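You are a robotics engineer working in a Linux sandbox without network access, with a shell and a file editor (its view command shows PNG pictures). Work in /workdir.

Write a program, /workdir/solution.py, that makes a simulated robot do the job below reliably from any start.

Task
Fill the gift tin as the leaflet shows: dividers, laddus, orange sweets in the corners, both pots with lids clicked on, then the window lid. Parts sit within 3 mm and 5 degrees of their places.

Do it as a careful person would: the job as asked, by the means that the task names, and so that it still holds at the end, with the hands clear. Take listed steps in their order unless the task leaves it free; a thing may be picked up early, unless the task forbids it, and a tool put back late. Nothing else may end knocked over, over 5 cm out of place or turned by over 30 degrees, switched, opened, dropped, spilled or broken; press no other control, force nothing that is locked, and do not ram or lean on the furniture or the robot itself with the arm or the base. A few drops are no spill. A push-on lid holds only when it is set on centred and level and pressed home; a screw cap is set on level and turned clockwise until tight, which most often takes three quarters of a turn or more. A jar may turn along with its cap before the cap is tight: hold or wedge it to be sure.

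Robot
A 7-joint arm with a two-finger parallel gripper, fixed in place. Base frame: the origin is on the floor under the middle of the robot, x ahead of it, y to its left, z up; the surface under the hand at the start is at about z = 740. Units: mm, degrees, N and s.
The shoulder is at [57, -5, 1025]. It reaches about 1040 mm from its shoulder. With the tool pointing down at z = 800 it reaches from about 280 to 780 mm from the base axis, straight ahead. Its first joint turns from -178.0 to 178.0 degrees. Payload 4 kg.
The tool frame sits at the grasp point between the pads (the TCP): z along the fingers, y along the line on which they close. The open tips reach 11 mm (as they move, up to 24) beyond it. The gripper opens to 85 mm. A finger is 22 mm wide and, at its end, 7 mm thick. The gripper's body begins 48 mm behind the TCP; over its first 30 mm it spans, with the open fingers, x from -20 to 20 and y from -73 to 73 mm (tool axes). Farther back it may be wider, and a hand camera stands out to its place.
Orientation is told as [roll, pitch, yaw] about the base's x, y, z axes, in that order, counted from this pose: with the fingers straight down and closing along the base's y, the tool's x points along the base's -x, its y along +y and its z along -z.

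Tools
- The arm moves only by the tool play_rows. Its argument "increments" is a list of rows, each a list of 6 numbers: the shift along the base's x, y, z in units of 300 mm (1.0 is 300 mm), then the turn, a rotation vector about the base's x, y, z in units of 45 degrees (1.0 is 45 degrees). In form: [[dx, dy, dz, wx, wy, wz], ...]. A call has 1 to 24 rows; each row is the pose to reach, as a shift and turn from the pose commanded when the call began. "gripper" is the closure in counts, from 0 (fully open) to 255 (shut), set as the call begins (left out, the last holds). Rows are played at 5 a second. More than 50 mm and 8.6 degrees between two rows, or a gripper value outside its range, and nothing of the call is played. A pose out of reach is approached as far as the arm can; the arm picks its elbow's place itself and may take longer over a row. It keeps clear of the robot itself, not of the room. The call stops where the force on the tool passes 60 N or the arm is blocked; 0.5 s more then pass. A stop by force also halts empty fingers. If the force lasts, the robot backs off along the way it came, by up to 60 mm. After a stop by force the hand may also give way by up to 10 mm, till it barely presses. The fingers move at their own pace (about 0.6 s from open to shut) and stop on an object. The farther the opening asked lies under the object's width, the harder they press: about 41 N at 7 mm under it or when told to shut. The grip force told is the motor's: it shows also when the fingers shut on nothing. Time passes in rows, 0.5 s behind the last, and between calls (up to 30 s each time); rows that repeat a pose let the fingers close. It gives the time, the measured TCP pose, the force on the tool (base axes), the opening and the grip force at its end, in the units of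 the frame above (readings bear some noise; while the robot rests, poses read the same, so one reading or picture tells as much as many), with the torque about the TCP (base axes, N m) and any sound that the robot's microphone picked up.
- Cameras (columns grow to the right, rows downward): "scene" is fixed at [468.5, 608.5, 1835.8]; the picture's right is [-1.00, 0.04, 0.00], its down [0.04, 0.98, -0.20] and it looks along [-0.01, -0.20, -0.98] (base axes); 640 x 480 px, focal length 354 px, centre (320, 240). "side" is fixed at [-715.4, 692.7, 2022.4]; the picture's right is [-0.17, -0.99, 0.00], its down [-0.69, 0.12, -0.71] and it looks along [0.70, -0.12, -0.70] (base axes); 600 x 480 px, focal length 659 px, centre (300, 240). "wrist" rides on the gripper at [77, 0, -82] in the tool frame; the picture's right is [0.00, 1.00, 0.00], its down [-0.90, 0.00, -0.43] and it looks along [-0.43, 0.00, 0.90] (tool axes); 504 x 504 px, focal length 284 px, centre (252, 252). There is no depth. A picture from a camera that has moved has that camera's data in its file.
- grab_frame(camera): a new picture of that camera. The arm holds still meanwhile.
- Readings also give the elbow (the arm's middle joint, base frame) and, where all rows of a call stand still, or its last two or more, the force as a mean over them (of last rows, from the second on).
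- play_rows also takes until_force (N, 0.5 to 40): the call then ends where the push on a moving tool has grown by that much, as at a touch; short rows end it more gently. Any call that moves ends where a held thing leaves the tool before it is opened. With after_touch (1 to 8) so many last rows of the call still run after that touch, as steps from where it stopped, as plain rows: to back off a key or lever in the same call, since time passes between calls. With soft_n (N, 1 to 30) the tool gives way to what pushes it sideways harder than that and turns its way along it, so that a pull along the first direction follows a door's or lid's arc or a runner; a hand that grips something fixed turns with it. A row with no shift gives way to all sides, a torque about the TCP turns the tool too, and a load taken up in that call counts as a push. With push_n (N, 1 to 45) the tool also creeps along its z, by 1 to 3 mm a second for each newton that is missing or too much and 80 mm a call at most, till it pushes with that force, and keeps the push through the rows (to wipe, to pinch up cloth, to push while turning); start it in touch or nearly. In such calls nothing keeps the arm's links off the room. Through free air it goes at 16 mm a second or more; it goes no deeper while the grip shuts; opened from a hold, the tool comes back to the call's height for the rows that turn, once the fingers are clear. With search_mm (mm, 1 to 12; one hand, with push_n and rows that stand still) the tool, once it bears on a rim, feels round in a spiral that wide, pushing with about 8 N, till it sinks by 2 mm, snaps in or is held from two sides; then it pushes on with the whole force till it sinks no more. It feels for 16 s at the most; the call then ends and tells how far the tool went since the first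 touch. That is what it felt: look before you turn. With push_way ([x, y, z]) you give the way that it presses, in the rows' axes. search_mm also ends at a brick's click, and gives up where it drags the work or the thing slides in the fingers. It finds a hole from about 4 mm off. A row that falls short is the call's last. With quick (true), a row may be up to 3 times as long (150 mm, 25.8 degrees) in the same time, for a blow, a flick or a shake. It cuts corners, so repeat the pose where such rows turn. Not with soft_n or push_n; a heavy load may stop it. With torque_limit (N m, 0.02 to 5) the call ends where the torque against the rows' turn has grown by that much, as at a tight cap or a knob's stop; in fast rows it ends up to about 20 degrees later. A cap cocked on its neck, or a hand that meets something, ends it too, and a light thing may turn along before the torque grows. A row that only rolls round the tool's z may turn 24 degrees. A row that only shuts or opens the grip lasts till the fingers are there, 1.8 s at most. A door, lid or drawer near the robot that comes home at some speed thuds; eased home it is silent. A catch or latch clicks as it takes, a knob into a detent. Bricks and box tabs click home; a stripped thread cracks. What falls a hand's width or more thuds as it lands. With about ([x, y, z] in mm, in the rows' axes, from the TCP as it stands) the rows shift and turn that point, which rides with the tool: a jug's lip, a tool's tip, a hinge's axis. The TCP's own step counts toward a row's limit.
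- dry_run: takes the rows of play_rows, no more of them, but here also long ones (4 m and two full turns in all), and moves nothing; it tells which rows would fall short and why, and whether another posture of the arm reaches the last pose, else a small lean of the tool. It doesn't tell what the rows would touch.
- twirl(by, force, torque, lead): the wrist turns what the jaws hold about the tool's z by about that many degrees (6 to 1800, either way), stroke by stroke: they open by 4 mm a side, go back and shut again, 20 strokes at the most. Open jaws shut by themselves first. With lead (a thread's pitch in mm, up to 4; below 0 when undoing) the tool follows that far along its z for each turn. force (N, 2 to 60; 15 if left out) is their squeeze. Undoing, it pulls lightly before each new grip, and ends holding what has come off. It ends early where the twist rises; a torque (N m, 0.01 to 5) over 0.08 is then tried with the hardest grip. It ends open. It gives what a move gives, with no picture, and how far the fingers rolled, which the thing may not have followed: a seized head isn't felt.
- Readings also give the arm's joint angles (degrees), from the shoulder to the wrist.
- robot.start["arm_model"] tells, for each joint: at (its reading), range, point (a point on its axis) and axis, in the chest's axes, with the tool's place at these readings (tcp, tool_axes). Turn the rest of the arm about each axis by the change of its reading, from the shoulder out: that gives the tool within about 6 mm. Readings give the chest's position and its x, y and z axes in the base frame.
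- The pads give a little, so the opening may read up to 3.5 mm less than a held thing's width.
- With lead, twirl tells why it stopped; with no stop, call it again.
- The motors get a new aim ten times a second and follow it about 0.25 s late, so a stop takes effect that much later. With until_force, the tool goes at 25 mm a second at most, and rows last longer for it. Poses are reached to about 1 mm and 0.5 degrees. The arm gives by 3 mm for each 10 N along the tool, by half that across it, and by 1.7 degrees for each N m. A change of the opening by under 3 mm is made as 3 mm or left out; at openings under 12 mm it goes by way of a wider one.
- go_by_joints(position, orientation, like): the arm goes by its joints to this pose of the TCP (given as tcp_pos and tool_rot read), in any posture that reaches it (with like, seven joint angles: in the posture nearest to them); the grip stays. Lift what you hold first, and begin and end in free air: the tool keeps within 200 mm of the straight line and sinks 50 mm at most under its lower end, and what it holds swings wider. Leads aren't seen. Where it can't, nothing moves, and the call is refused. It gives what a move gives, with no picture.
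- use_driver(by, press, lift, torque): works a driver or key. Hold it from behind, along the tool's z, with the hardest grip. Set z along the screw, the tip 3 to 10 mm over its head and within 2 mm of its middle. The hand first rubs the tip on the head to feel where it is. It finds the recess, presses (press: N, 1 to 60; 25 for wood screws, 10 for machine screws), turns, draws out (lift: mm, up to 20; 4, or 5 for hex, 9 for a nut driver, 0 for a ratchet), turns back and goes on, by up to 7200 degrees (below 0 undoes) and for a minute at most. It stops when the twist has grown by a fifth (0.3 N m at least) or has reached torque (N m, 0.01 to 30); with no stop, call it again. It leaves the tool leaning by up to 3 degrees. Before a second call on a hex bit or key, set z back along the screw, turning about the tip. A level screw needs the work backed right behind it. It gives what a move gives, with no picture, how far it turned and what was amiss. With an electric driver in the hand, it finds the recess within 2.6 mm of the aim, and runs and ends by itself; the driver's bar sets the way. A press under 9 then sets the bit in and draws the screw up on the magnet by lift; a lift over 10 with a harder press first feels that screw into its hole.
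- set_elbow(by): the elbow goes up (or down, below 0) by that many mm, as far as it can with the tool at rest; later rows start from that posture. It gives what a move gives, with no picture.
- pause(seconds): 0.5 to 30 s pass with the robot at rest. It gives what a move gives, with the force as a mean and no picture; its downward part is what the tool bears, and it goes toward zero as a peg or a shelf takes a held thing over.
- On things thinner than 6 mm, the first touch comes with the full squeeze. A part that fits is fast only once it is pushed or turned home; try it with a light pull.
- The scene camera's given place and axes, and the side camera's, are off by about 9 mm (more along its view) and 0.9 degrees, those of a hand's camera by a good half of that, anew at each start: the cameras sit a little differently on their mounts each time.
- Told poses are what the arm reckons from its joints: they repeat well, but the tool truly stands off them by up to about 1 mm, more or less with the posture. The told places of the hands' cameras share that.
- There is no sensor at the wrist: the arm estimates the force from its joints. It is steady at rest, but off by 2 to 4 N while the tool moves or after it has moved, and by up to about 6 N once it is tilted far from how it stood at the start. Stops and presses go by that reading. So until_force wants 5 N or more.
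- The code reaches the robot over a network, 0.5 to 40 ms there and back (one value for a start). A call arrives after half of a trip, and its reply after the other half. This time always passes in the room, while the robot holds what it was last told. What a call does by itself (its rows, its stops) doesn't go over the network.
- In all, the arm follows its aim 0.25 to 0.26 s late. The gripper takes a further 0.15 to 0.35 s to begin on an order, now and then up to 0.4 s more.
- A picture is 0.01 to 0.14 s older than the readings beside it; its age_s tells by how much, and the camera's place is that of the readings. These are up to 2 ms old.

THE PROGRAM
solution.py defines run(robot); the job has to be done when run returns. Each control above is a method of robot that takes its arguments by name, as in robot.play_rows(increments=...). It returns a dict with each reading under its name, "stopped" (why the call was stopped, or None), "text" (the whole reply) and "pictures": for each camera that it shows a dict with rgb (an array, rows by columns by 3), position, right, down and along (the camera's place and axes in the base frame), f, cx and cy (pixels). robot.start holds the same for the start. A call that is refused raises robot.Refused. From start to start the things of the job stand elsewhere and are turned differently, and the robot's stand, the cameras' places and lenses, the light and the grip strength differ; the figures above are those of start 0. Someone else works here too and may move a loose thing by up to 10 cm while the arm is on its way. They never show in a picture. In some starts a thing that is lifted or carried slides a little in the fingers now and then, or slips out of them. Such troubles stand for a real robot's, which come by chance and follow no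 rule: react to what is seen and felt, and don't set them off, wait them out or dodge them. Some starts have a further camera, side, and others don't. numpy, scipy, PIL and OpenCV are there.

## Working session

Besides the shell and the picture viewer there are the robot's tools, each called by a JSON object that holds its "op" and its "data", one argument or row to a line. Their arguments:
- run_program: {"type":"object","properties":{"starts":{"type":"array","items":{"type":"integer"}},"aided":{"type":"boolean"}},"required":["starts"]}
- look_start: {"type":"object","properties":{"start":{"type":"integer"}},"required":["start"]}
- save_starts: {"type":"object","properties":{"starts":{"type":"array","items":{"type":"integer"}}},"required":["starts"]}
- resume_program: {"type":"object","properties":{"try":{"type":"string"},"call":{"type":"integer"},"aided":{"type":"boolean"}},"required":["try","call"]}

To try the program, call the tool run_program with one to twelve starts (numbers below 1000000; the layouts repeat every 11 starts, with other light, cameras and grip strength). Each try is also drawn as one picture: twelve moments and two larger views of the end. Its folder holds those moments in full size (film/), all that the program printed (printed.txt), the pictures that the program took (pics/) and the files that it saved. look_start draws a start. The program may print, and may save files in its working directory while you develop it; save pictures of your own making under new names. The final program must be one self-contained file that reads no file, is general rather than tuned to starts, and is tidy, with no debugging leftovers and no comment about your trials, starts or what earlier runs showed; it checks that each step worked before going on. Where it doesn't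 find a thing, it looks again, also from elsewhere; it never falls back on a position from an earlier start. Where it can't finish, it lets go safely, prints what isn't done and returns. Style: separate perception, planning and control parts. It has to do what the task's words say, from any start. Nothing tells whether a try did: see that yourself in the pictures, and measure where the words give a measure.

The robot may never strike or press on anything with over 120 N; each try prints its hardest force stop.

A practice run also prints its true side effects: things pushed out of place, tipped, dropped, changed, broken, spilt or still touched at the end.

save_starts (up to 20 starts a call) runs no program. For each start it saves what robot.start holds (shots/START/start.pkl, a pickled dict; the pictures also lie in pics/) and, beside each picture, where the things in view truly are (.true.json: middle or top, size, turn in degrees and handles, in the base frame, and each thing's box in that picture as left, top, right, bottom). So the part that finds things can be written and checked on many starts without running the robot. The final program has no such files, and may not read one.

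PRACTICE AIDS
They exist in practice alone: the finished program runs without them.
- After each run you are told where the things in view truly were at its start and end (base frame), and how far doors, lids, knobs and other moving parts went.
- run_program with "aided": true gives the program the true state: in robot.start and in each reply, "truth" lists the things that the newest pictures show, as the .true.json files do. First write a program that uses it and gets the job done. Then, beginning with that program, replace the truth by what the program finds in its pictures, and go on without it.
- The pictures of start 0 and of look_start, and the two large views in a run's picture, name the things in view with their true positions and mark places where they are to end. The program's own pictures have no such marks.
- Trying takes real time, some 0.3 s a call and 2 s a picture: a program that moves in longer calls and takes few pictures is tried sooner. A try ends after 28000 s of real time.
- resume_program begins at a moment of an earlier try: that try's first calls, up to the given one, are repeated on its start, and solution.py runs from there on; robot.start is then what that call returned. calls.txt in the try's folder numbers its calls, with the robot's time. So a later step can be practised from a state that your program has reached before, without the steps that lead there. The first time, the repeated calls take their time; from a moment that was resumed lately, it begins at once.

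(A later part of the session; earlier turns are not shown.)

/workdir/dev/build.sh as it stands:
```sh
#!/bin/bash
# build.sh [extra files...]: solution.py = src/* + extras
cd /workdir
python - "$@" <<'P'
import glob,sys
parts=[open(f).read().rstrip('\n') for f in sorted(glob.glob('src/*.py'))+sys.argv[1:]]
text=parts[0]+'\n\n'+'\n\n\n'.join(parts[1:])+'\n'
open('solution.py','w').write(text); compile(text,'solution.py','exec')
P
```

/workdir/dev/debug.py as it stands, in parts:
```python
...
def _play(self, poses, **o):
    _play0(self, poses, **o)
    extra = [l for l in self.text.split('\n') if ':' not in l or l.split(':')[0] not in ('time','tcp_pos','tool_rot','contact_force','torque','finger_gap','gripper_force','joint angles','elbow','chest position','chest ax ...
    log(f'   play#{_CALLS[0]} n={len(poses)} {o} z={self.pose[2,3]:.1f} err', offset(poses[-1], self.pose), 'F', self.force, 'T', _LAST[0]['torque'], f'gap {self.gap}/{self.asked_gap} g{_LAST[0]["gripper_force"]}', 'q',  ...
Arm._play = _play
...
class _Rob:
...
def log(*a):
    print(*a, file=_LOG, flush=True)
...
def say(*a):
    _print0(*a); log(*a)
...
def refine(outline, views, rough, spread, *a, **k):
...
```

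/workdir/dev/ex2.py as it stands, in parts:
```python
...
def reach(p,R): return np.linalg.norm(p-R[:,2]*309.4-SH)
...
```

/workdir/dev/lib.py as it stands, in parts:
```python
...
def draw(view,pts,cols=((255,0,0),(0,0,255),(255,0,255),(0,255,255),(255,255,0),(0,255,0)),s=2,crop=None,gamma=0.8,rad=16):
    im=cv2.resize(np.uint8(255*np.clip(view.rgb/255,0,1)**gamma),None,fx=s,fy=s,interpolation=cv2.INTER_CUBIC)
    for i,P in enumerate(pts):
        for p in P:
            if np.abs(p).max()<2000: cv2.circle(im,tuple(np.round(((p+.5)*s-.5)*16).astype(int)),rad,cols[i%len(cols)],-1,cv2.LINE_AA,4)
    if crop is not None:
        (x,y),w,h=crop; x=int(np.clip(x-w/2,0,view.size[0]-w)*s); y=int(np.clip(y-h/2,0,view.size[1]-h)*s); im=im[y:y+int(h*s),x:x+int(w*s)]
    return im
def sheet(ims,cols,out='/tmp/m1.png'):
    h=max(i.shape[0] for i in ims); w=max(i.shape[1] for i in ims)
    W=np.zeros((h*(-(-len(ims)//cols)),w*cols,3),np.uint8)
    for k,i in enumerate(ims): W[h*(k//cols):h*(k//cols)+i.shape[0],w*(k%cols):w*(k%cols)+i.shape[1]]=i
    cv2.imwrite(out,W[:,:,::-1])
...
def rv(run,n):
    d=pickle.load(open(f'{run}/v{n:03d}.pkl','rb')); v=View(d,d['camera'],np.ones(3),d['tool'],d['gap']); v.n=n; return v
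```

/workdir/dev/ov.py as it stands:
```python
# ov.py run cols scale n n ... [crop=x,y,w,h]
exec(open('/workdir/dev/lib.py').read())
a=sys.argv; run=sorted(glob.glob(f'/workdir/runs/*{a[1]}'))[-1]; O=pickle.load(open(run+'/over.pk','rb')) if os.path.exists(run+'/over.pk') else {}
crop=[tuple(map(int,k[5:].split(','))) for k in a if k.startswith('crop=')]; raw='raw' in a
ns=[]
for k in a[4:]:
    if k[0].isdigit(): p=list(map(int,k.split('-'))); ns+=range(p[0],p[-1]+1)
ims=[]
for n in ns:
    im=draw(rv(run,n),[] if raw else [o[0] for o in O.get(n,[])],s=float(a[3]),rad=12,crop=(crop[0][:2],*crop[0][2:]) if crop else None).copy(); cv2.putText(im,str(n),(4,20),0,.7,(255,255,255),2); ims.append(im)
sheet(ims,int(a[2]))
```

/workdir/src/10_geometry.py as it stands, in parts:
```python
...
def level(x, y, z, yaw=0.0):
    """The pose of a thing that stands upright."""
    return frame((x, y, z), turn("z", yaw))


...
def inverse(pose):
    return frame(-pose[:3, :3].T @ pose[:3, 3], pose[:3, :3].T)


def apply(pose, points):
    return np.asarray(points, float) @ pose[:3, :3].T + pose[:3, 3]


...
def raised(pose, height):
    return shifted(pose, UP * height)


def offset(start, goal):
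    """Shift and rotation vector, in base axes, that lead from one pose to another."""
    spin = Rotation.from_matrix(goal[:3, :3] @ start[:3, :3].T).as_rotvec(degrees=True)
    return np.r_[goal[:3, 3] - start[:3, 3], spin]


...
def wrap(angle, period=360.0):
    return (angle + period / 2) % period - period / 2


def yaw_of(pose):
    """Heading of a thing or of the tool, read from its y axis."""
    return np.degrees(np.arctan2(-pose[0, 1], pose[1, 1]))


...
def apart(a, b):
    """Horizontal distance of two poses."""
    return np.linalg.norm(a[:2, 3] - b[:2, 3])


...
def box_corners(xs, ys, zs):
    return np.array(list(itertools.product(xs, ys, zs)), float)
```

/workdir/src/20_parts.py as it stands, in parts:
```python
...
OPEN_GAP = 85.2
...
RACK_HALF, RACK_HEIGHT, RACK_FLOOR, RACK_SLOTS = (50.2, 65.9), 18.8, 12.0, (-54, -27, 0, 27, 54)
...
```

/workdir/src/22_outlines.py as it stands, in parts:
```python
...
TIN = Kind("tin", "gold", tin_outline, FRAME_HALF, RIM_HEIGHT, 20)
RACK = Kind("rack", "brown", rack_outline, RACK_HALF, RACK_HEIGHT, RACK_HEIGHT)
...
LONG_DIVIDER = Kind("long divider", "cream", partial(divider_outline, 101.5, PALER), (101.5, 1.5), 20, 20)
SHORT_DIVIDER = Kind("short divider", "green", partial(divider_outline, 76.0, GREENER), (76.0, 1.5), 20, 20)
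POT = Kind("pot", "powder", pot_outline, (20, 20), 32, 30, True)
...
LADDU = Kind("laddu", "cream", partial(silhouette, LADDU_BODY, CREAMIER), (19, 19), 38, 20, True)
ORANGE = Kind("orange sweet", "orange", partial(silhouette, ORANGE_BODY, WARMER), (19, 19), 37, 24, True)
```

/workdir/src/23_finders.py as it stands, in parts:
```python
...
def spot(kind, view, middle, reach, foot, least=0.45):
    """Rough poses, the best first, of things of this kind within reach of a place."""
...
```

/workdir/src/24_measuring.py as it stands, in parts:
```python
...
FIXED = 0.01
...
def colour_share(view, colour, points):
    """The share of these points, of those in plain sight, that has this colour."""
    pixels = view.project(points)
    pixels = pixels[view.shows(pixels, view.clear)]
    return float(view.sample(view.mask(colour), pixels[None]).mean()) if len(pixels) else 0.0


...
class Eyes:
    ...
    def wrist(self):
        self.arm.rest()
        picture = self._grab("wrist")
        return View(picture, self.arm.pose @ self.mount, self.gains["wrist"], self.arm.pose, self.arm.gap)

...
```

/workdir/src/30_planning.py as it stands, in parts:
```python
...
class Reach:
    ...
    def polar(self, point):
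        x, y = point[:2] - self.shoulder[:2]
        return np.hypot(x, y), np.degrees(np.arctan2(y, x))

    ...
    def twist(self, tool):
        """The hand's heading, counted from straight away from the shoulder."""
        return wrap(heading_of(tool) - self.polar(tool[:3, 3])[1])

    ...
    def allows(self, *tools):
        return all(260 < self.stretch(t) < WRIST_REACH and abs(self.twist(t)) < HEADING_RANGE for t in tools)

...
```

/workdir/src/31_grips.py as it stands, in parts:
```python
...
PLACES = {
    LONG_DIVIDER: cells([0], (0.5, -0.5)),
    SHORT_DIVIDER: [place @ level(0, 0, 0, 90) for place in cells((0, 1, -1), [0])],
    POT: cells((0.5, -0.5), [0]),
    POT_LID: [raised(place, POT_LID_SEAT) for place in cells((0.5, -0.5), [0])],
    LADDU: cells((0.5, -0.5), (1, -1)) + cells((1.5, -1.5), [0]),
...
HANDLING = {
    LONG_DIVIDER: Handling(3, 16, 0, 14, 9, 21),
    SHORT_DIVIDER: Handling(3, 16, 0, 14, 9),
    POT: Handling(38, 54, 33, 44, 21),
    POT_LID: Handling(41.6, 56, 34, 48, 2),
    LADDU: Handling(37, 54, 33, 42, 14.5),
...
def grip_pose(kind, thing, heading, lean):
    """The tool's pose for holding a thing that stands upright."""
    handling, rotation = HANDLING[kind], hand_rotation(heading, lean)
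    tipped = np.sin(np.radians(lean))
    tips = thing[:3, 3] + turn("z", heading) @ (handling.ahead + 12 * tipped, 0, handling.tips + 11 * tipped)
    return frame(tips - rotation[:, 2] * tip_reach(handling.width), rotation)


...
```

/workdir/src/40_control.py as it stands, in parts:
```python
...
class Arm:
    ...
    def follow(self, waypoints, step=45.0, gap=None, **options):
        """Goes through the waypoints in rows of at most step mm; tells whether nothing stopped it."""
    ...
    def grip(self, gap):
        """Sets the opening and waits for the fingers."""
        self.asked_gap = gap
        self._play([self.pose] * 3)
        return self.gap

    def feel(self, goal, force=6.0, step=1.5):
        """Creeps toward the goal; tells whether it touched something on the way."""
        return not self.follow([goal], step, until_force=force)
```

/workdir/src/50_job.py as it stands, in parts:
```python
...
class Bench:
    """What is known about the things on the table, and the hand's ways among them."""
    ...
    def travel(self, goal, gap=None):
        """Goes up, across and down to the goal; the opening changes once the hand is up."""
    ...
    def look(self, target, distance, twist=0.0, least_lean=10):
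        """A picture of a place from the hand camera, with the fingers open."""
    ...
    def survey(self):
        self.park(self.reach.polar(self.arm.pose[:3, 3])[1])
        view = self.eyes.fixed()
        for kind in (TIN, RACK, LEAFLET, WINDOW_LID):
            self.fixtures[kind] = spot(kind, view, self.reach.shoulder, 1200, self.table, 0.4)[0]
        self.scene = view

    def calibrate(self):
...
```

View /tmp/m1.png

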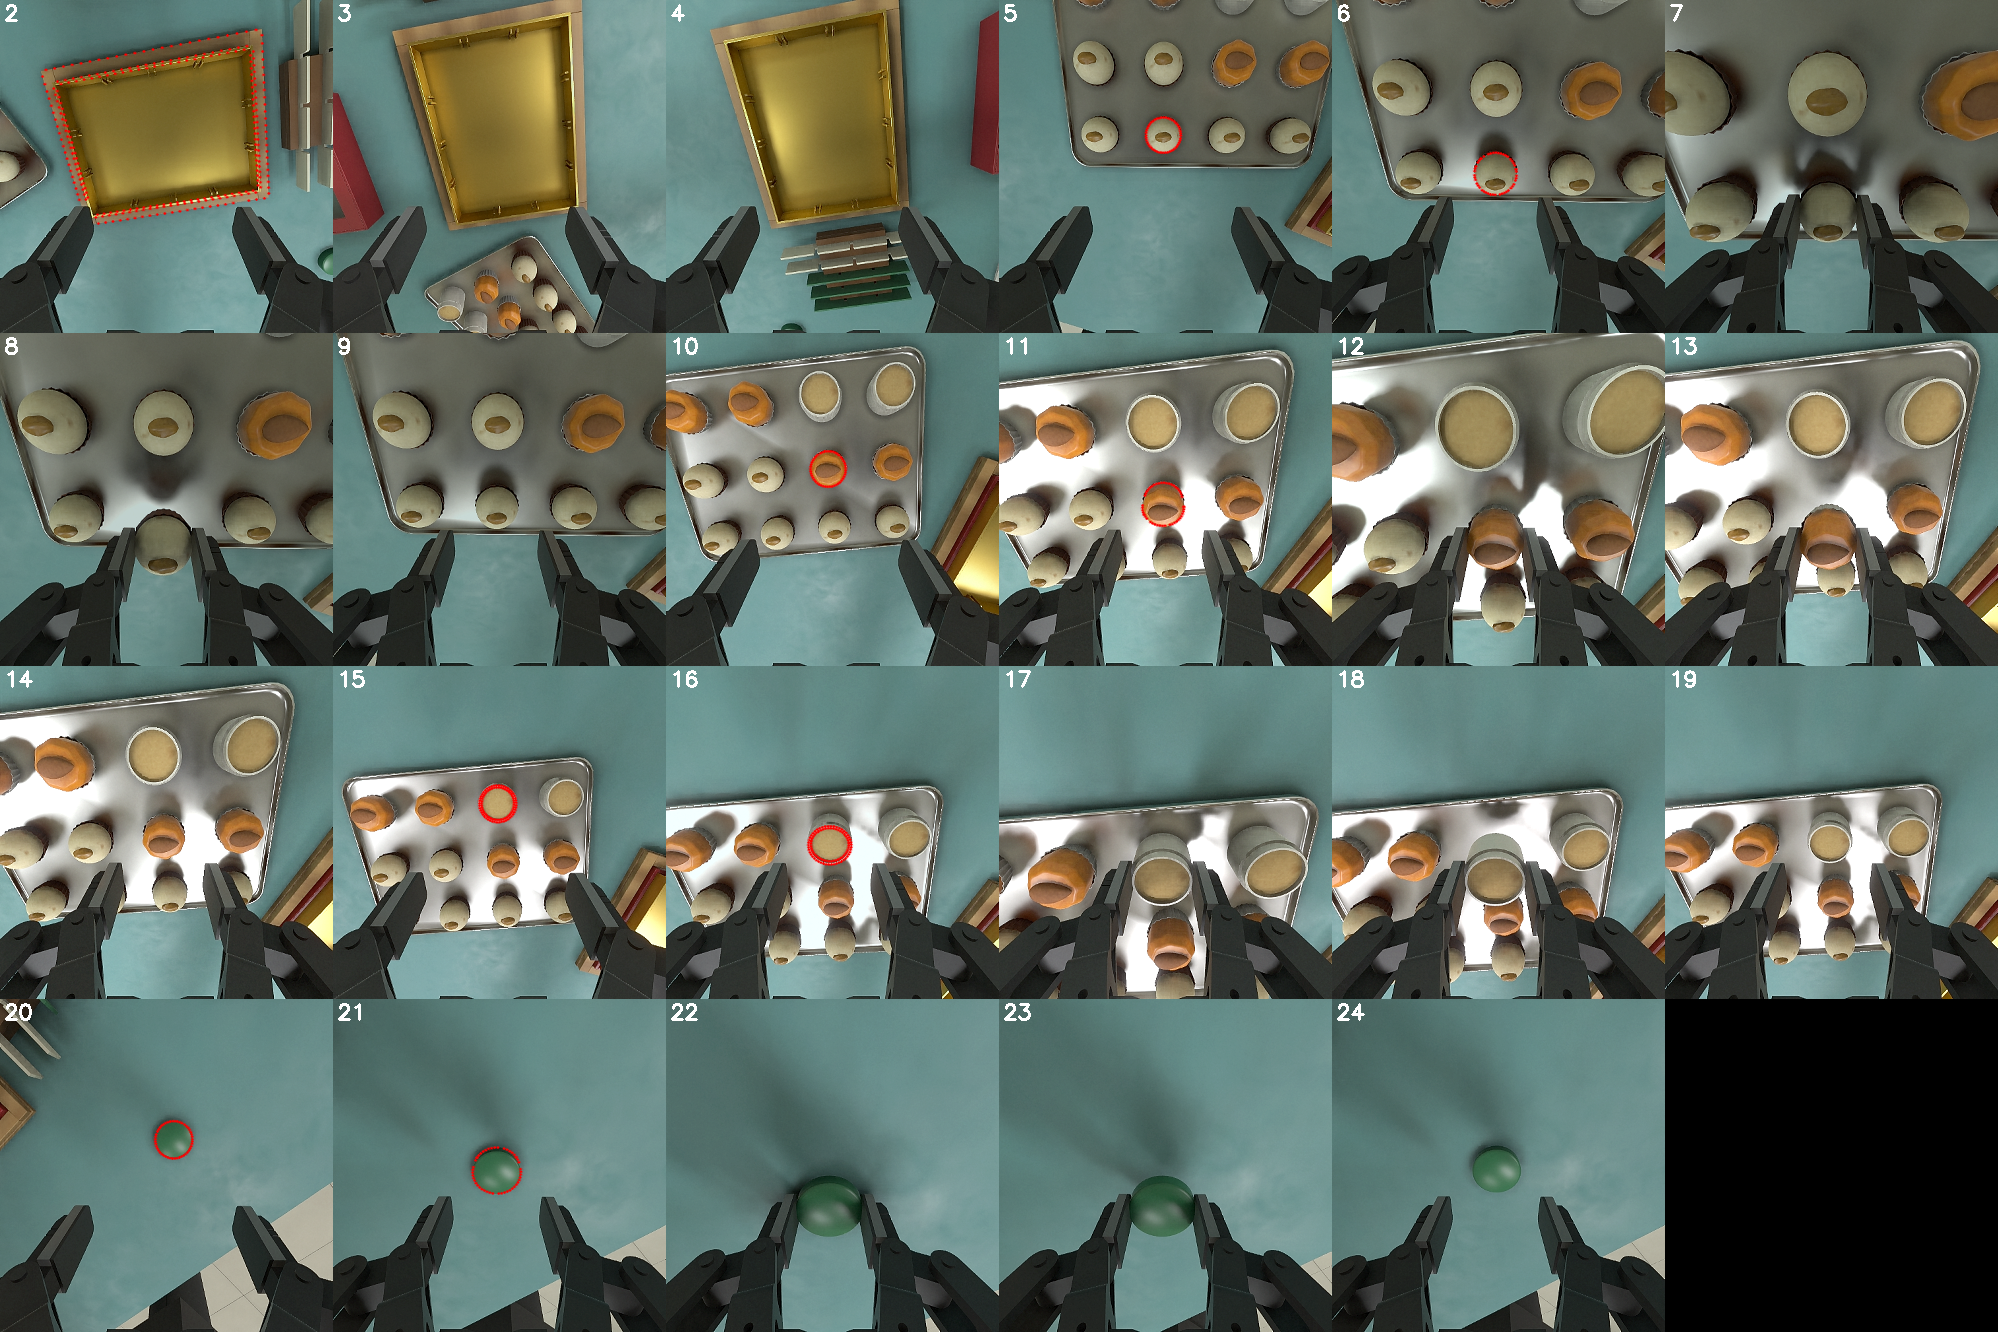

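```bash
cd /workdir; python - <<'E'
s=open('dev/debug.py').read()
s=s.replace("'elbow','chest position','chest axes')]","'elbow','chest position','chest axes','mean force',\"joints allow a turn about the tool's z of\")]")
s=s.replace("f'gap {self.gap}/{self.asked_gap} g","f'gap {self.gap}/{self.asked_gap:.1f} g").replace("'q', np.round(self.joints).astype(int).tolist(), self.stopped or '', extra or '')","'q', ','.join(str(round(q)) for q in self.joints), self.stopped or '', [e for e in extra if e != self.stopped] or '')")
open('dev/debug.py','w').write(s)
E
cat > dev/t1.py <<'E'
def run(robot):
    robot = _Rob(robot); b = Bench(robot); arm = b.arm
    b.survey(); fit = b.calibrate(); tin = b.fixtures[TIN]; say(fit, tin[:3, 3])
    rack = b.fixtures[RACK]
    v = b.look(raised(rack, 25)[:3, 3], 230)
    rack = spot(RACK, v, rack[:3, 3], 150, b.table, .35)[0]
    rack, fit = refine(rack_outline, [v], rack, (5, 5, FIXED, FIXED, FIXED, 3), (8, 4, 2))
    if abs(wrap(yaw_of(rack) - b.reach.polar(rack[:3, 3])[1])) > 90: rack = rack @ level(0, 0, 0, 180)
    slots = [rack @ level(0, y, RACK_FLOOR) for y in RACK_SLOTS]
    for kind in (LONG_DIVIDER, SHORT_DIVIDER):
        sh = [colour_share(v, kind.colour, apply(s, np.linspace((-70, 0, 20), (70, 0, 20), 40))) for s in slots]; log(sh)
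        for slot, place in zip([s for s, q in zip(slots, sh) if q > .5], PLACES[kind]):
            h = HANDLING[kind]; heading = yaw_of(slot)
            lean = next(l for l in range(0, 60, 3) if b.reach.allows(raised(grip_pose(kind, slot, heading, l), 70)))
            b.travel(raised(grip_pose(kind, slot, heading, lean), 60), OPEN_GAP)
            w = b.eyes.wrist(); p, fit = refine(kind.outline, [w], slot, (5, 2, FIXED, FIXED, FIXED, 1), (4, 3, 2))
            g = grip_pose(kind, p, yaw_of(p), lean)
            arm.follow([raised(g, 40), raised(g, 22)], 10, gap=h.approach); arm.feel(g, 7, 3)
            arm.grip(0); held = inverse(arm.pose) @ p; log('held', offset(inverse(g) @ p, held)); held[1, 3] = 0
            b.load = apply(held, box_corners((-100, 100), [0], [0]))
            arm.follow([raised(arm.pose, 20)], 5)
            place = min((tin @ place, tin @ place @ level(0, 0, 0, 180)), key=lambda q: abs(b.reach.twist(q @ inverse(held)) - 20))
            b.travel(raised(place @ inverse(held), 38))
            w = b.eyes.wrist()
            d, fit = refine(kind.outline, [w], w.tool @ held, (3, 1, FIXED, FIXED, FIXED, .5), (4, 3, 2))
            t2, fit = refine(tin_outline, [w], tin, (1, 1, .3, FIXED, FIXED, .3), (3, 2))
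            goal = t2 @ inverse(tin) @ place @ inverse(d) @ w.tool
            arm.follow([raised(goal, 32)], 3)
            for up in (24, 14, -5):
                if arm.feel(raised(goal, up), 6, 1.0): break
            say(kind.name, lean, offset(goal, arm.pose))
            b.eyes.wrist(); arm.grip(h.release); b.load = np.zeros((0, 3)); arm.follow([raised(arm.pose, 30)], 8)
    b.look(raised(tin, 20)[:3, 3], 200)
    for kind in (LADDU, ORANGE, POT):
        foot = b.table + 4
        hints = spot(kind, b.scene, b.fixtures[TIN][:3, 3], 600, foot, .7)
        hint = min(hints, key=lambda p: b.reach.polar(p[:3, 3])[0])
        v = b.look(raised(hint, 20)[:3, 3], 200)
        p = min(spot(kind, v, hint[:3, 3], 80, foot), key=lambda p: apart(p, hint))
        p, fit = refine(kind.outline, [v], p, (5, 5, .3, FIXED, FIXED, FIXED))
        h = HANDLING[kind]; heading = b.reach.polar(p[:3, 3])[1]
        lean = next(l for l in range(0, 60, 3) if b.reach.allows(raised(grip_pose(kind, p, heading, l), 70)))
        g = grip_pose(kind, p, heading, lean)
        b.travel(raised(g, 30), h.approach)
        for tips in (14, 18, 21, 24, 27, 30):
            arm.feel(raised(g, tips - h.tips), 7, 3); arm.grip(32); say(kind.name, lean, tips, arm.gap, _LAST[0]['gripper_force']); arm.grip(h.approach)
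E
dev/build.sh dev/debug.py dev/t1.py
```

```text
(no output)
```

{"op": "run_program", "data": {
  "starts": [3,6]
}}

```text
start 3: the program ran to its end; ended at 271 s after 181 calls; force stops 1, the hardest at 60 N; side effects: none; picture: runs/007_start3/film.png
truly, at the start (base frame, mm): long divider middle [647.0, -261.0, 762.0], turned 1.0 degrees; long divider middle [647.0, -288.0, 762.0], turned 1.0 degrees; short divider middle [647.0, -315.0, 762.0], turned 1.0 degrees; short divider middle [648.0, -342.0, 762.0], turned 1.0 degrees; short divider middle [648.0, -369.0, 762.0], turned 1.0 degrees; rava laddu middle [557.0, 286.0, 762.0], turned -67.0 degrees; rava laddu middle [583.0, 224.0, 762.0], turned -67.0 degrees; rava laddu middle [609.0, 162.0, 762.0], turned -67.0 degrees; rava laddu middle [636.0, 101.0, 762.0], turned -67.0 degrees; rava laddu middle [619.0, 312.0, 762.0], turned -67.0 degrees; rava laddu middle [646.0, 251.0, 762.0], turned -67.0 degrees; kesari sweet middle [672.0, 189.0, 762.0], turned -67.0 degrees; kesari sweet middle [698.0, 127.0, 762.0], turned -67.0 degrees; kesari sweet middle [682.0, 339.0, 762.0], turned -67.0 degrees; kesari sweet middle [708.0, 277.0, 762.0], turned -67.0 degrees; nut powder pot middle [734.0, 216.0, 760.0], turned -67.0 degrees
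truly, at the end (base frame, mm): long divider middle [638.0, -101.0, 751.0], turned 90.0 degrees; long divider middle [585.0, -100.0, 751.0], turned 90.0 degrees; short divider middle [636.0, -152.0, 763.0], turned 0.0 degrees; short divider middle [636.0, -50.0, 763.0], turned 0.0 degrees; short divider middle [636.0, -101.0, 763.0], turned 0.0 degrees; rava laddu middle [557.0, 286.0, 762.0], turned -67.0 degrees; rava laddu middle [583.0, 224.0, 762.0], turned -67.0 degrees; rava laddu middle [609.0, 162.0, 762.0], turned -67.0 degrees; rava laddu middle [636.0, 101.0, 762.0], turned -67.0 degrees; rava laddu middle [619.0, 312.0, 762.0], turned -67.0 degrees; rava laddu middle [646.0, 251.0, 762.0], turned -67.0 degrees; kesari sweet middle [672.0, 189.0, 762.0], turned -64.0 degrees; kesari sweet middle [698.0, 127.0, 762.0], turned -67.0 degrees; kesari sweet middle [682.0, 339.0, 762.0], turned -67.0 degrees; kesari sweet middle [708.0, 277.0, 762.0], turned -67.0 degrees; nut powder pot middle [737.0, 208.0, 760.0], turned -65.0 degrees
Fit(x=array([ 1.04, -1.42,  4.16, -0.03,  0.37, -0.3 , -0.46, -0.04,  0.03,  0.13]), hits=1040, visible=1062) [ 636.05 -101.31  740.37]
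long divider 0 [ 1.01  0.49 23.52 -0.1   0.11 -0.1 ]
long divider 0 [ 0.53 -0.52 24.02 -0.1  -0.1  -0.01]
short divider 0 [ 0.23 -0.22 23.91 -0.2   0.1  -0.06]
short divider 0 [0.47 0.13 8.03 0.   0.   0.01]
short divider 0 [ 0.34 -0.11  8.99 -0.2  -0.1  -0.01]
laddu 0 14 37.5 26.3
laddu 0 18 37.2 21.6
laddu 0 21 36.3 20.1
laddu 0 24 34.1 7.8
laddu 0 27 32.5 0.0
laddu 0 30 32.5 0.0
orange sweet 0 14 37.2 21.1
orange sweet 0 18 36.9 22.2
orange sweet 0 21 36.0 17.9
orange sweet 0 24 32.9 1.7
orange sweet 0 27 32.5 0.1
orange sweet 0 30 32.5 0.0
pot 3 14 39.7 33.1
pot 3 18 39.7 32.9
pot 3 21 39.7 33.0
pot 3 24 35.3 18.1
pot 3 27 35.3 19.0
pot 3 30 28.8 0.7

start 6: the program ran to its end; ended at 225 s after 145 calls; force stops 0; side effects: none; picture: runs/007_start6/film.png
truly, at the start (base frame, mm): long divider middle [630.0, -261.0, 762.0], turned 0.0 degrees; long divider middle [630.0, -288.0, 762.0], turned 0.0 degrees; short divider middle [630.0, -315.0, 762.0], turned 0.0 degrees; short divider middle [630.0, -342.0, 762.0], turned 0.0 degrees; short divider middle [630.0, -369.0, 762.0], turned 0.0 degrees; rava laddu middle [469.0, 310.0, 762.0], turned -86.0 degrees; rava laddu middle [474.0, 243.0, 762.0], turned -86.0 degrees; rava laddu middle [478.0, 176.0, 762.0], turned -86.0 degrees; rava laddu middle [483.0, 109.0, 762.0], turned -86.0 degrees; rava laddu middle [537.0, 315.0, 762.0], turned -86.0 degrees; rava laddu middle [541.0, 248.0, 762.0], turned -86.0 degrees; kesari sweet middle [546.0, 181.0, 762.0], turned -86.0 degrees; kesari sweet middle [551.0, 114.0, 762.0], turned -86.0 degrees; kesari sweet middle [605.0, 319.0, 762.0], turned -86.0 degrees; kesari sweet middle [609.0, 252.0, 762.0], turned -86.0 degrees;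 nut powder pot middle [614.0, 185.0, 760.0], turned -86.0 degrees
truly, at the end (base frame, mm): long divider middle [630.0, -261.0, 762.0], turned 0.0 degrees; long divider middle [630.0, -288.0, 762.0], turned 0.0 degrees; short divider middle [636.0, -151.0, 760.0], turned 0.0 degrees; short divider middle [635.0, -49.0, 760.0], turned 0.0 degrees; short divider middle [635.0, -100.0, 760.0], turned 0.0 degrees; rava laddu middle [469.0, 310.0, 762.0], turned -86.0 degrees; rava laddu middle [474.0, 243.0, 762.0], turned -86.0 degrees; rava laddu middle [478.0, 176.0, 762.0], turned -86.0 degrees; rava laddu middle [482.0, 110.0, 762.0], turned -87.0 degrees; rava laddu middle [537.0, 315.0, 762.0], turned -86.0 degrees; rava laddu middle [541.0, 248.0, 762.0], turned -86.0 degrees; kesari sweet middle [546.0, 181.0, 762.0], turned -86.0 degrees; kesari sweet middle [551.0, 114.0, 762.0], turned -86.0 degrees; kesari sweet middle [604.0, 320.0, 762.0], turned -86.0 degrees; kesari sweet middle [609.0, 252.0, 762.0], turned -86.0 degrees; nut powder pot middle [614.0, 185.0, 760.0], turned -86.0 degrees
Fit(x=array([-1.24,  0.94, -4.53, -0.46, -0.37,  0.32,  0.39,  0.32, -0.02, -0.04]), hits=1070, visible=1117) [ 633.93 -100.58  739.77]
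short divider 0 [ 0.19  0.32 21.53  0.2  -0.3   0.08]
short divider 0 [ 0.4  -0.34  5.67  0.3  -0.1   0.06]
short divider 0 [ 0.64  0.02  5.44 -0.3  -0.1  -0.01]
laddu 0 14 37.2 19.1
laddu 0 18 36.4 16.0
laddu 0 21 36.0 14.3
laddu 0 24 34.4 8.1
laddu 0 27 32.0 0.5
laddu 0 30 32.0 0.0
orange sweet 0 14 37.6 19.0
orange sweet 0 18 36.0 16.9
orange sweet 0 21 35.6 12.9
orange sweet 0 24 32.4 1.7
orange sweet 0 27 32.4 0.1
orange sweet 0 30 32.4 0.1
pot 0 14 39.6 28.2
pot 0 18 39.6 28.4
pot 0 21 39.6 28.5
pot 0 24 35.2 19.5
pot 0 27 35.2 17.0
pot 0 30 35.2 18.7
```

```bash
cd /workdir; cut -c1-260 runs/007_start3/log.txt | sed -n '13,62p'; grep -n "60 N\|force on" runs/007_start3/log.txt | tail -3 | cut -c1-400; grep -n '^\[' runs/007_start6/log.txt;  python dev/ov.py 007_start3 4 0.95 6-11 15-17 19-21
```

```text
   play#14 n=18 {} z=904.9 err [ 0.78  0.    0.13  0.18  0.13 -0.05] F [-0.7  0.  -0.8] T [-0.12, -0.27, 0.07] gap 85.2/85.2 g0.0 q -45,49,-36,67,32,63,-20  
   picture 5 wrist call#16
   fit rack_outline v[5] x [-1.82  2.27  0.    0.   -0.    0.55] 72/80 at [ 648.18 -316.63  740.37] 0.55
[0.0, 0.0, 0.0, 0.7031494379043579, 0.7615722417831421]
   play#17 n=5 {} z=845.7 err [-0.13  0.03  0.13 -0.   -0.   -0.05] F [0.9 0.3 0.3] T [-0.29, 0.16, 0.06] gap 85.2/85.2 g0.1 q -36,66,-38,41,35,81,12  
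   picture 6 wrist call#19
   fit divider_outline v[6] x [-0.27  0.37 -0.   -0.   -0.    0.04] 86/88 at [ 647.65 -289.26  752.37] 0.58
   play#20 n=4 {} z=807.9 err [-0.25  0.25  0.33  0.1   0.   -0.08] F [ 1.2 -0.6 -0.1] T [0.13, 0.17, 0.2] gap 16.1/16.0 g0.0 q -37,68,-39,44,37,77,11  
   play#21 n=8 {'until_force': 7} z=785.1 err [ 0.15 -0.25 -0.47  0.1   0.1  -0.08] F [ 1.6  0.8 -0.2] T [-0.23, 0.15, 0.18] gap 16.1/16.0 g0.0 q -37,70,-38,45,37,74,10  
   play#22 n=3 {} z=786.3 err [-0.2  0.1  1.2 -0.5 -0.   0. ] F [ 1.1  1.6 -1.3] T [-0.3, 0.15, 0.07] gap 2.8/0.0 g28.5 q -37,69,-38,45,37,74,10  
held [ 0.11 -0.36  0.76  0.4   0.1  -0.08]
   play#23 n=5 {} z=806.1 err [ 0.1 -0.2 -0.2  0.   0.   0. ] F [ 1.  -1.3 -1. ] T [0.07, 0.1, -0.12] gap 2.8/0.0 g29.1 q -37,68,-38,44,37,76,11  
   play#24 n=3 {} z=835.5 err [-0.3  0.3 -0.8  0.   0.   0. ] F [ 0.4  1.1 -1.5] T [-0.27, -0.06, -0.01] gap 2.8/0.0 g29.5 q -36,66,-38,42,36,79,12  
   play#25 n=19 {} z=816.2 err [ 0.27 -0.35 -0.1   0.1   0.1   0.14] F [-0.3  0.3  1.6] T [0.01, -0.03, 0.18] gap 2.8/0.0 g29.2 q -35,60,-56,80,51,67,63  
   picture 7 wrist call#27
   fit divider_outline v[7] x [-0.21  0.16 -0.   -0.    0.   -0.04] 48/48 at [ 610.9  -101.71  782.74] 89.84
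   fit tin_outline v[7] x [ 0.49 -0.25 -0.02 -0.    0.    0.1 ] 134/155 at [ 636.3  -100.83  740.36] 89.84
   play#28 n=3 {} z=809.8 err [-0.79  0.29 -0.48  0.1   0.   -0.  ] F [ 0.1 -1.1  0.7] T [-0.03, -0.06, 0.04] gap 2.8/0.0 g29.1 q -35,60,-56,80,52,66,63  
   play#29 n=8 {'until_force': 6} z=802.4 err [ 0.41 -0.81  0.12  0.1   0.1  -0.  ] F [ 0.4 -1.   2.6] T [-0.04, 0.08, 0.05] gap 2.8/0.0 g29.1 q -35,61,-55,80,52,66,62  
   play#30 n=11 {'until_force': 6} z=801.8 err [ 1.01  0.49  9.52 -0.1   0.11 -0.1 ] F [-0.9 -2.1  1.3] T [0.12, -0.12, 0.2] gap 2.8/0.0 g28.7 q -35,61,-55,80,52,66,62 stopped in row 7: the force on the tool changed by as much as was asked; the commanded pose 
long divider 0 [ 1.01  0.49 23.52 -0.1   0.11 -0.1 ]
   picture 8 wrist call#32
   play#33 n=3 {} z=801.9 err [-0.1  0.   0.   0.   0.   0. ] F [-1.  -1.7  0.8] T [0.16, -0.23, 0.1] gap 13.9/14.0 g0.1 q -35,61,-55,80,52,66,62  
   play#34 n=4 {} z=832.3 err [-0.1 -0.1  0.4  0.   0.   0. ] F [ 0.2 -0.4 -1.8] T [-0.03, -0.08, -0.12] gap 13.9/14.0 g0.2 q -35,58,-56,79,50,69,64  
   play#35 n=15 {} z=845.0 err [ 0.03  0.43 -0.57  0.3   0.2   0.05] F [ 0.4  2.6 -0.1] T [-0.46, 0.15, -0.08] gap 85.2/85.2 g0.1 q -36,64,-39,45,35,79,9  
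   picture 9 wrist call#37
   fit divider_outline v[9] x [-0.21  0.64 -0.   -0.   -0.   -0.05] 86/88 at [ 647.46 -261.99  752.37] 0.50
   play#38 n=4 {} z=807.6 err [ 0.54 -0.09  0.03 -0.1  -0.    0.1 ] F [ 0.4 -0.2  1. ] T [-0.1, 0.04, 0.15] gap 16.1/16.0 g0.0 q -36,66,-38,49,36,74,8  
   play#39 n=8 {'until_force': 7} z=785.2 err [ 0.04 -0.09 -0.37 -0.1  -0.   -0.3 ] F [ 1.8 -0.3  1.2] T [-0.11, 0.19, 0.04] gap 16.1/16.0 g0.0 q -36,67,-37,50,36,72,7  
   play#40 n=3 {} z=785.2 err [0.  0.1 0.  0.  0.  0. ] F [ 1.8 -0.3  1.2] T [-0.11, 0.19, 0.04] gap 2.8/0.0 g28.7 q -36,67,-37,50,36,72,7  
held [-0.04  0.06 -0.37  0.1   0.   -0.3 ]
   play#41 n=5 {} z=805.8 err [-0.3 -0.6  0.6  0.  -0.1  0. ] F [ 1.7 -1.3 -1.3] T [0.2, 0.31, -0.05] gap 2.8/0.0 g29.0 q -36,66,-37,49,35,74,7  
   play#42 n=2 {} z=835.8 err [ 0.5   0.4   0.39  0.1   0.   -0.1 ] F [ 0.9 -0.1 -1. ] T [-0.17, -0.04, -0.02] gap 2.8/0.0 g29.0 q -35,64,-37,47,34,77,8  
   play#43 n=19 {} z=814.7 err [-0.29  0.19 -0.5  -0.1   0.1  -0.04] F [1.6 0.7 1.8] T [-0.29, 0.15, 0.13] gap 2.8/0.0 g28.9 q -30,64,-54,66,50,72,68  
   picture 10 wrist call#45
   fit divider_outline v[10] x [-0.19  0.07 -0.   -0.    0.   -0.26] 48/48 at [ 661.16 -101.69  782.01] 89.44
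   fit tin_outline v[10] x [ 0.47 -0.14 -0.02 -0.    0.    0.1 ] 123/128 at [ 636.19 -100.85  740.35] 89.84
   play#46 n=2 {} z=808.7 err [-0.07  0.58 -0.48 -0.1   0.1   0.09] F [ 2.5 -0.6  0.9] T [-0.07, 0.33, 0.12] gap 2.8/0.0 g29.2 q -30,64,-54,66,50,72,68  
   play#47 n=8 {'until_force': 6} z=801.3 err [-0.17 -0.42  0.12 -0.1   0.1  -0.01] F [ 1.8 -0.2  1.5] T [-0.06, 0.21, 0.02] gap 2.8/0.0 g29.1 q -30,65,-53,67,50,71,68  
   play#48 n=11 {'until_force': 6} z=801.2 err [ 0.53 -0.52 10.02 -0.1  -0.1  -0.01] F [ 1.6 -0.9  1.9] T [-0.01, 0.31, 0.13] gap 2.8/0.0 g29.2 q -30,65,-53,67,50,71,68 stopped in row 6: the force on the tool changed by as much as was asked; the commanded pose
long divider 0 [ 0.53 -0.52 24.02 -0.1  -0.1  -0.01]
   picture 11 wrist call#50
   play#51 n=3 {} z=801.3 err [ 0.1  0.1 -0.4  0.   0.   0. ] F [ 2.  -1.2  2. ] T [0.12, 0.39, 0.1] gap 13.9/14.0 g0.0 q -30,65,-53,67,50,71,68  
   play#52 n=4 {} z=831.4 err [-0.6  0.   0.1 -0.  -0.1 -0. ] F [ 1.2  0.7 -2.4] T [-0.26, 0.01, -0.16] gap 13.9/14.0 g0.0 q -30,62,-54,65,48,73,70  
[0.9959961175918579, 0.972973644733429, 0.9945312738418579, 0.0, 0.0]
   play#53 n=15 {} z=845.1 err [ 0.2   0.62 -0.47  0.3  -0.2   0.16] F [ 1.8 -0.3 -0.3] T [-0.08, 0.13, 0.08] gap 85.2/85.2 g0.0 q -40,70,-38,31,35,86,23  
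   picture 12 wrist call#55
   fit divider_outline v[12] x [-0.13  0.42 -0.   -0.   -0.   -0.01] 73/88 at [ 648.56 -370.2   752.37] 0.54
   play#56 n=4 {} z=807.5 err [-0.16 -0.2  -0.07 -0.3  -0.   -0.14] F [ 1.1 -0.1  1.3] T [-0.02, 0.01, -0.03] gap 16.1/16.0 g0.1 q -41,71,-39,35,37,81,20  
   play#57 n=8 {'until_force': 7} z=785.3 err [ 0.04  0.   -0.27  0.2   0.   -0.14] F [-0.3  0.4  0.7] T [-0.12, -0.08, 0.15] gap 16.1/16.0 g0.0 q -42,73,-38,35,37,79,20  
116:   play#105 n=19 {'until_force': 6} z=787.0 err [ 0.34 -0.11 13.99 -0.2  -0.1  -0.01] F [ 0.6  2.2 -0.2] T [-0.35, 0.08, 0.07] gap 2.8/0.0 g28.6 q -32,59,-37,71,36,61,-9 stopped in row 11: the force on the tool changed by as much as was asked; the commanded pose now lies on the row's line, as far along as the tool got 
207:   play#180 n=3 {} z=800.6 err [ 0.7  -1.5   4.3  -0.38 -0.12 -0.32] F [ 0.6 -0.2  1.6] T [-0.25, 0.09, 0.1] gap 28.8/32.0 g0.7 q 8,72,-39,36,38,77,-12 stopped in row 2: the force on the tool passed its limit at 60 N (the readings are from after the stop); the commanded pose is now the measured one ['stops so far: 1, the hardest at 60 N']
209:   play#181 n=3 {} z=797.5 err [ 0.   0.1 -3.1  0.   0.   0. ] F [ 1.   0.7 -1.6] T [-0.14, 0.15, 0.09] gap 53.6/54.0 g0.1 q 8,72,-39,36,38,77,-13  ['stops so far: 1, the hardest at 60 N']
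16:[0.0, 0.0, 0.0, 0.47075194120407104, 0.48906248807907104]
17:[1.0, 0.9989258050918579, 0.994433581829071, 0.0, 0.0]
```

View /tmp/m1.png

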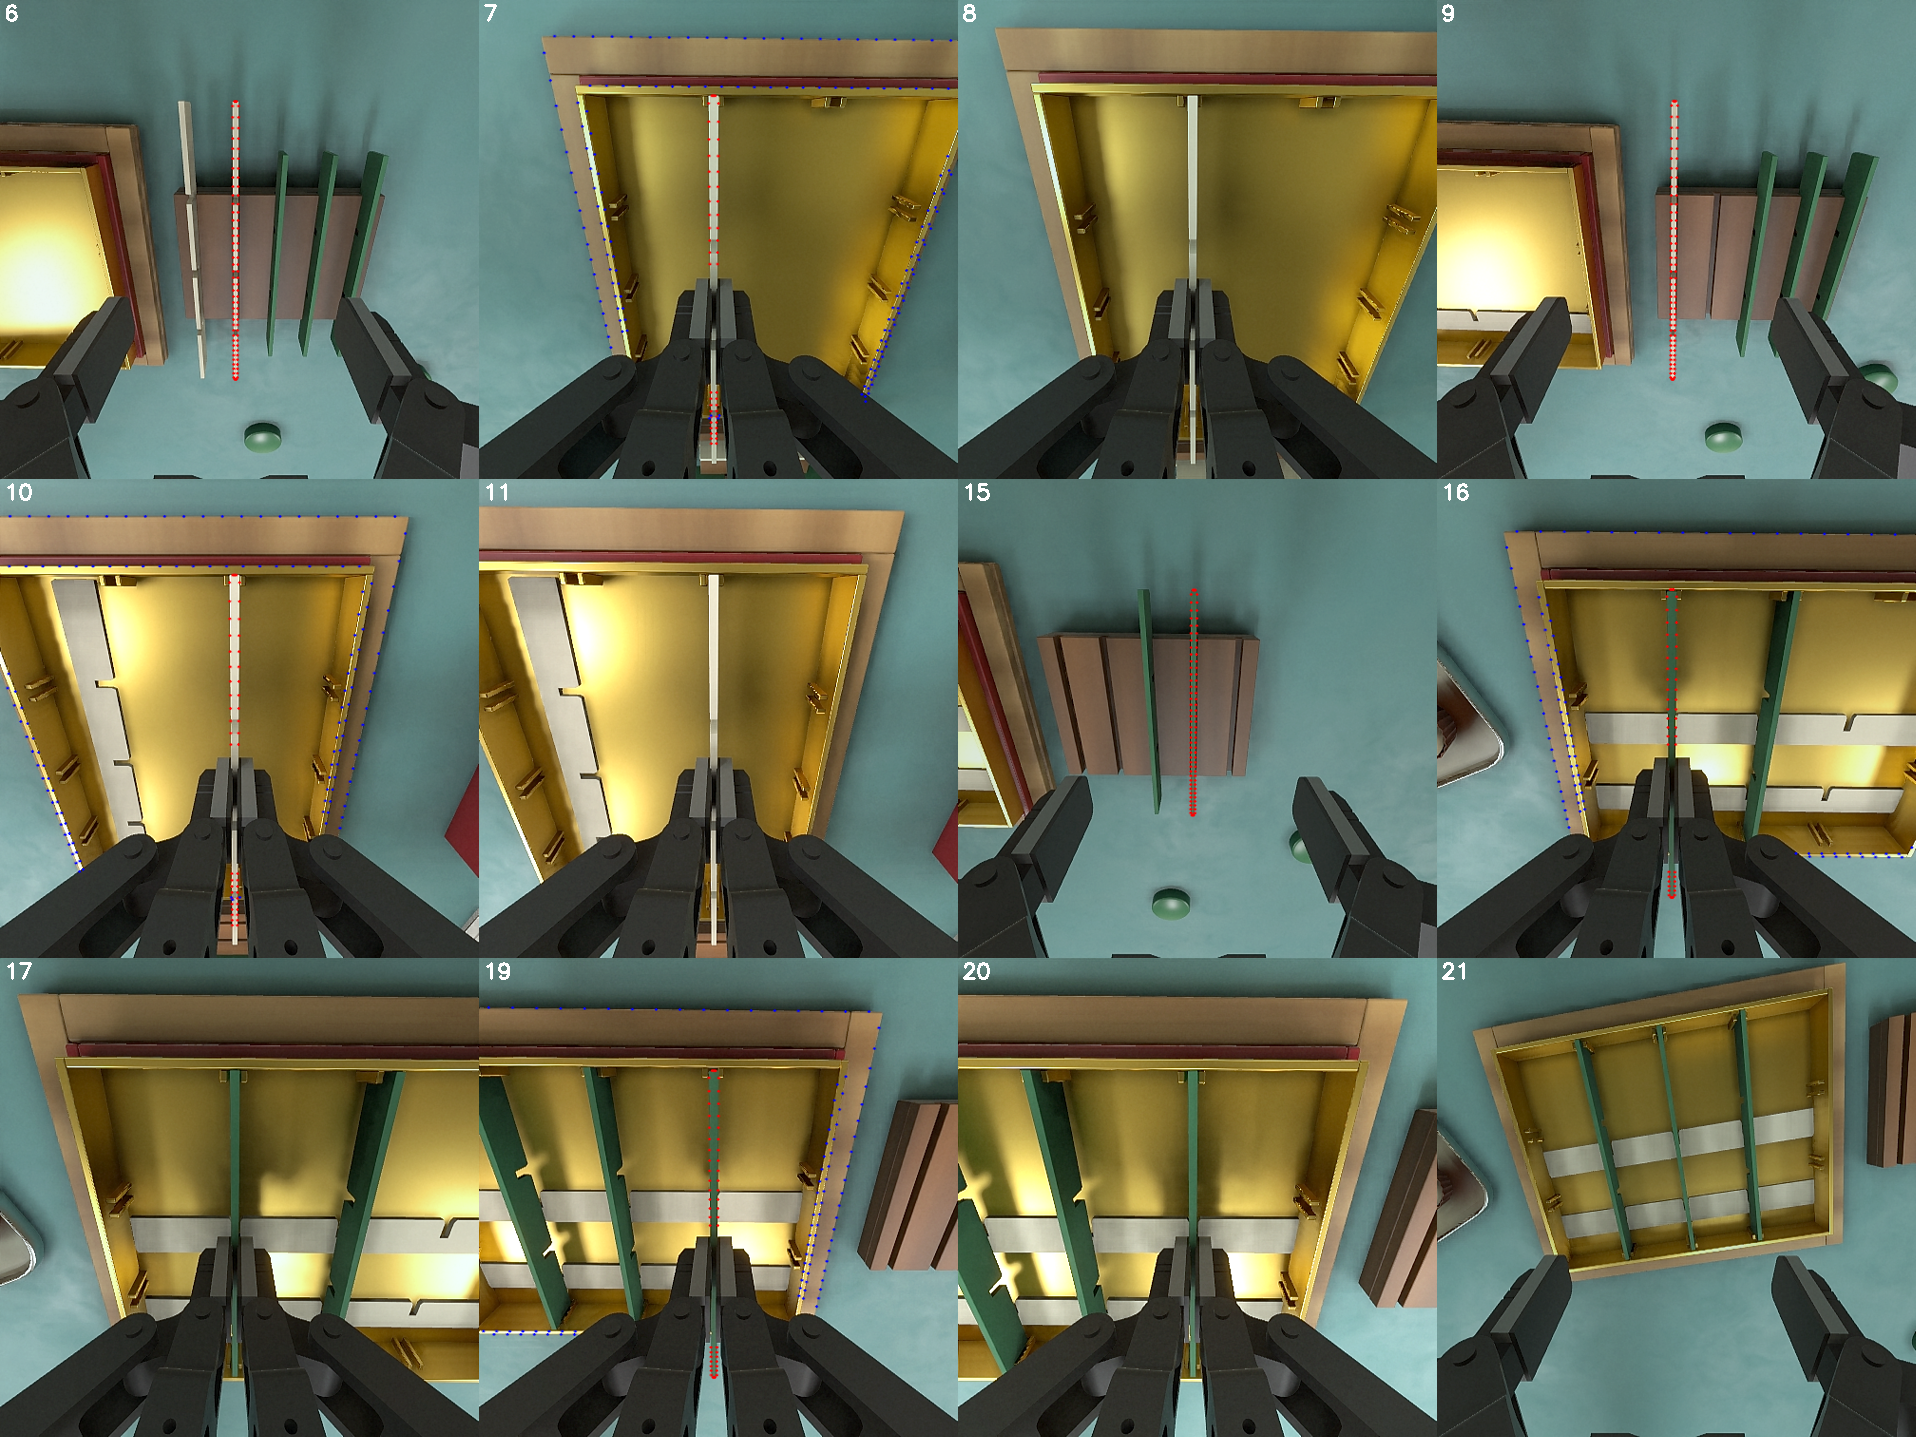

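```bash
cd /workdir; cat > /tmp/c.py <<'E'
exec(open('/workdir/dev/lib.py').read())
R='runs/007_start3'
ims=[]
for n,c in [(7,(250,105)),(8,(248,105)),(8,(365,105)),(8,(465,225)),(10,(248,105)),(11,(248,105)),(11,(105,105)),(11,(40,225)),(13,(248,115)),(14,(248,115)),(17,(248,115)),(17,(120,250))]:
    ims.append(draw(rv(R,n),[],s=8,crop=(c,60,50)))
sheet(ims,4)
E
python /tmp/c.py; grep -A8 "picture 13 " runs/007_start3/log.txt | cut -c1-200;  grep -A8 "picture 7 " runs/007_start6/log.txt | cut -c1-200
```

```text
   picture 13 wrist call#63
   fit divider_outline v[13] x [ 0.01 -0.07 -0.    0.   -0.   -0.11] 52/52 at [ 636.08 -101.5   782.07] -0.17
   fit tin_outline v[13] x [-0.22  0.11  0.09 -0.    0.    0.05] 108/126 at [ 635.94 -101.53  740.46] 89.79
   play#64 n=2 {} z=809.0 err [ 0.13  0.38 -0.59  0.1  -0.1   0.04] F [ 1.5 -1.2  0.5] T [0.09, 0.17, 0.0] gap 2.8/0.0 g28.7 q -29,57,-39,73,36,63,-14  
   play#65 n=8 {'until_force': 6} z=801.8 err [ 0.13 -0.32  0.21 -0.2   0.2  -0.06] F [ 0.2  0.2 -0.9] T [-0.11, 0.19, 0.12] gap 2.8/0.0 g28.9 q -28,57,-38,72,36,62,-14  
   play#66 n=11 {'until_force': 6} z=801.5 err [ 0.23 -0.22  9.91 -0.2   0.1  -0.06] F [ 0.7 -0.2  0.1] T [-0.1, 0.1, 0.03] gap 2.8/0.0 g28.5 q -28,57,-38,73,36,62,-14 stopped in row 6: the force on t
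short divider 0 [ 0.23 -0.22 23.91 -0.2   0.1  -0.06]
   picture 14 wrist call#68
   play#69 n=3 {} z=801.5 err [-0.2  0.   0.   0.   0.   0. ] F [ 0.5 -0.1 -0.2] T [-0.11, 0.12, 0.02] gap 13.9/14.0 g0.0 q -28,57,-38,73,36,62,-14  
   picture 7 wrist call#27
   fit divider_outline v[7] x [ 0.16 -0.05 -0.    0.    0.   -0.18] 49/49 at [ 633.62 -101.35  781.17] -0.12
   fit tin_outline v[7] x [ 0.02 -0.13  0.27  0.    0.   -0.01] 145/156 at [ 634.06 -100.55  740.04] 90.00
   play#28 n=2 {} z=808.5 err [ 0.09 -0.08 -0.47 -0.1  -0.1  -0.12] F [0.9 0.9 0.5] T [-0.2, 0.06, 0.08] gap 2.8/0.0 g24.3 q -20,52,-19,74,18,57,-2  
   play#29 n=8 {'until_force': 6} z=801.2 err [ 0.19  0.22  0.23 -0.1  -0.1   0.38] F [0.9 1.1 0.5] T [-0.19, 0.06, -0.06] gap 2.8/0.0 g23.6 q -20,52,-19,74,18,56,-2  
   play#30 n=11 {'until_force': 6} z=798.5 err [ 0.19  0.32  7.53  0.2  -0.3   0.08] F [-0.2  1.6  1.5] T [-0.25, -0.05, 0.02] gap 2.8/0.0 g23.6 q -20,52,-19,75,18,55,-2 stopped in row 7: the force on
short divider 0 [ 0.19  0.32 21.53  0.2  -0.3   0.08]
   picture 8 wrist call#32
   play#33 n=3 {} z=798.8 err [0. 0. 0. 0. 0. 0.] F [-0.4  0.5  1.5] T [0.03, -0.1, -0.04] gap 14.0/14.0 g0.0 q -20,53,-19,74,18,56,-2  
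```

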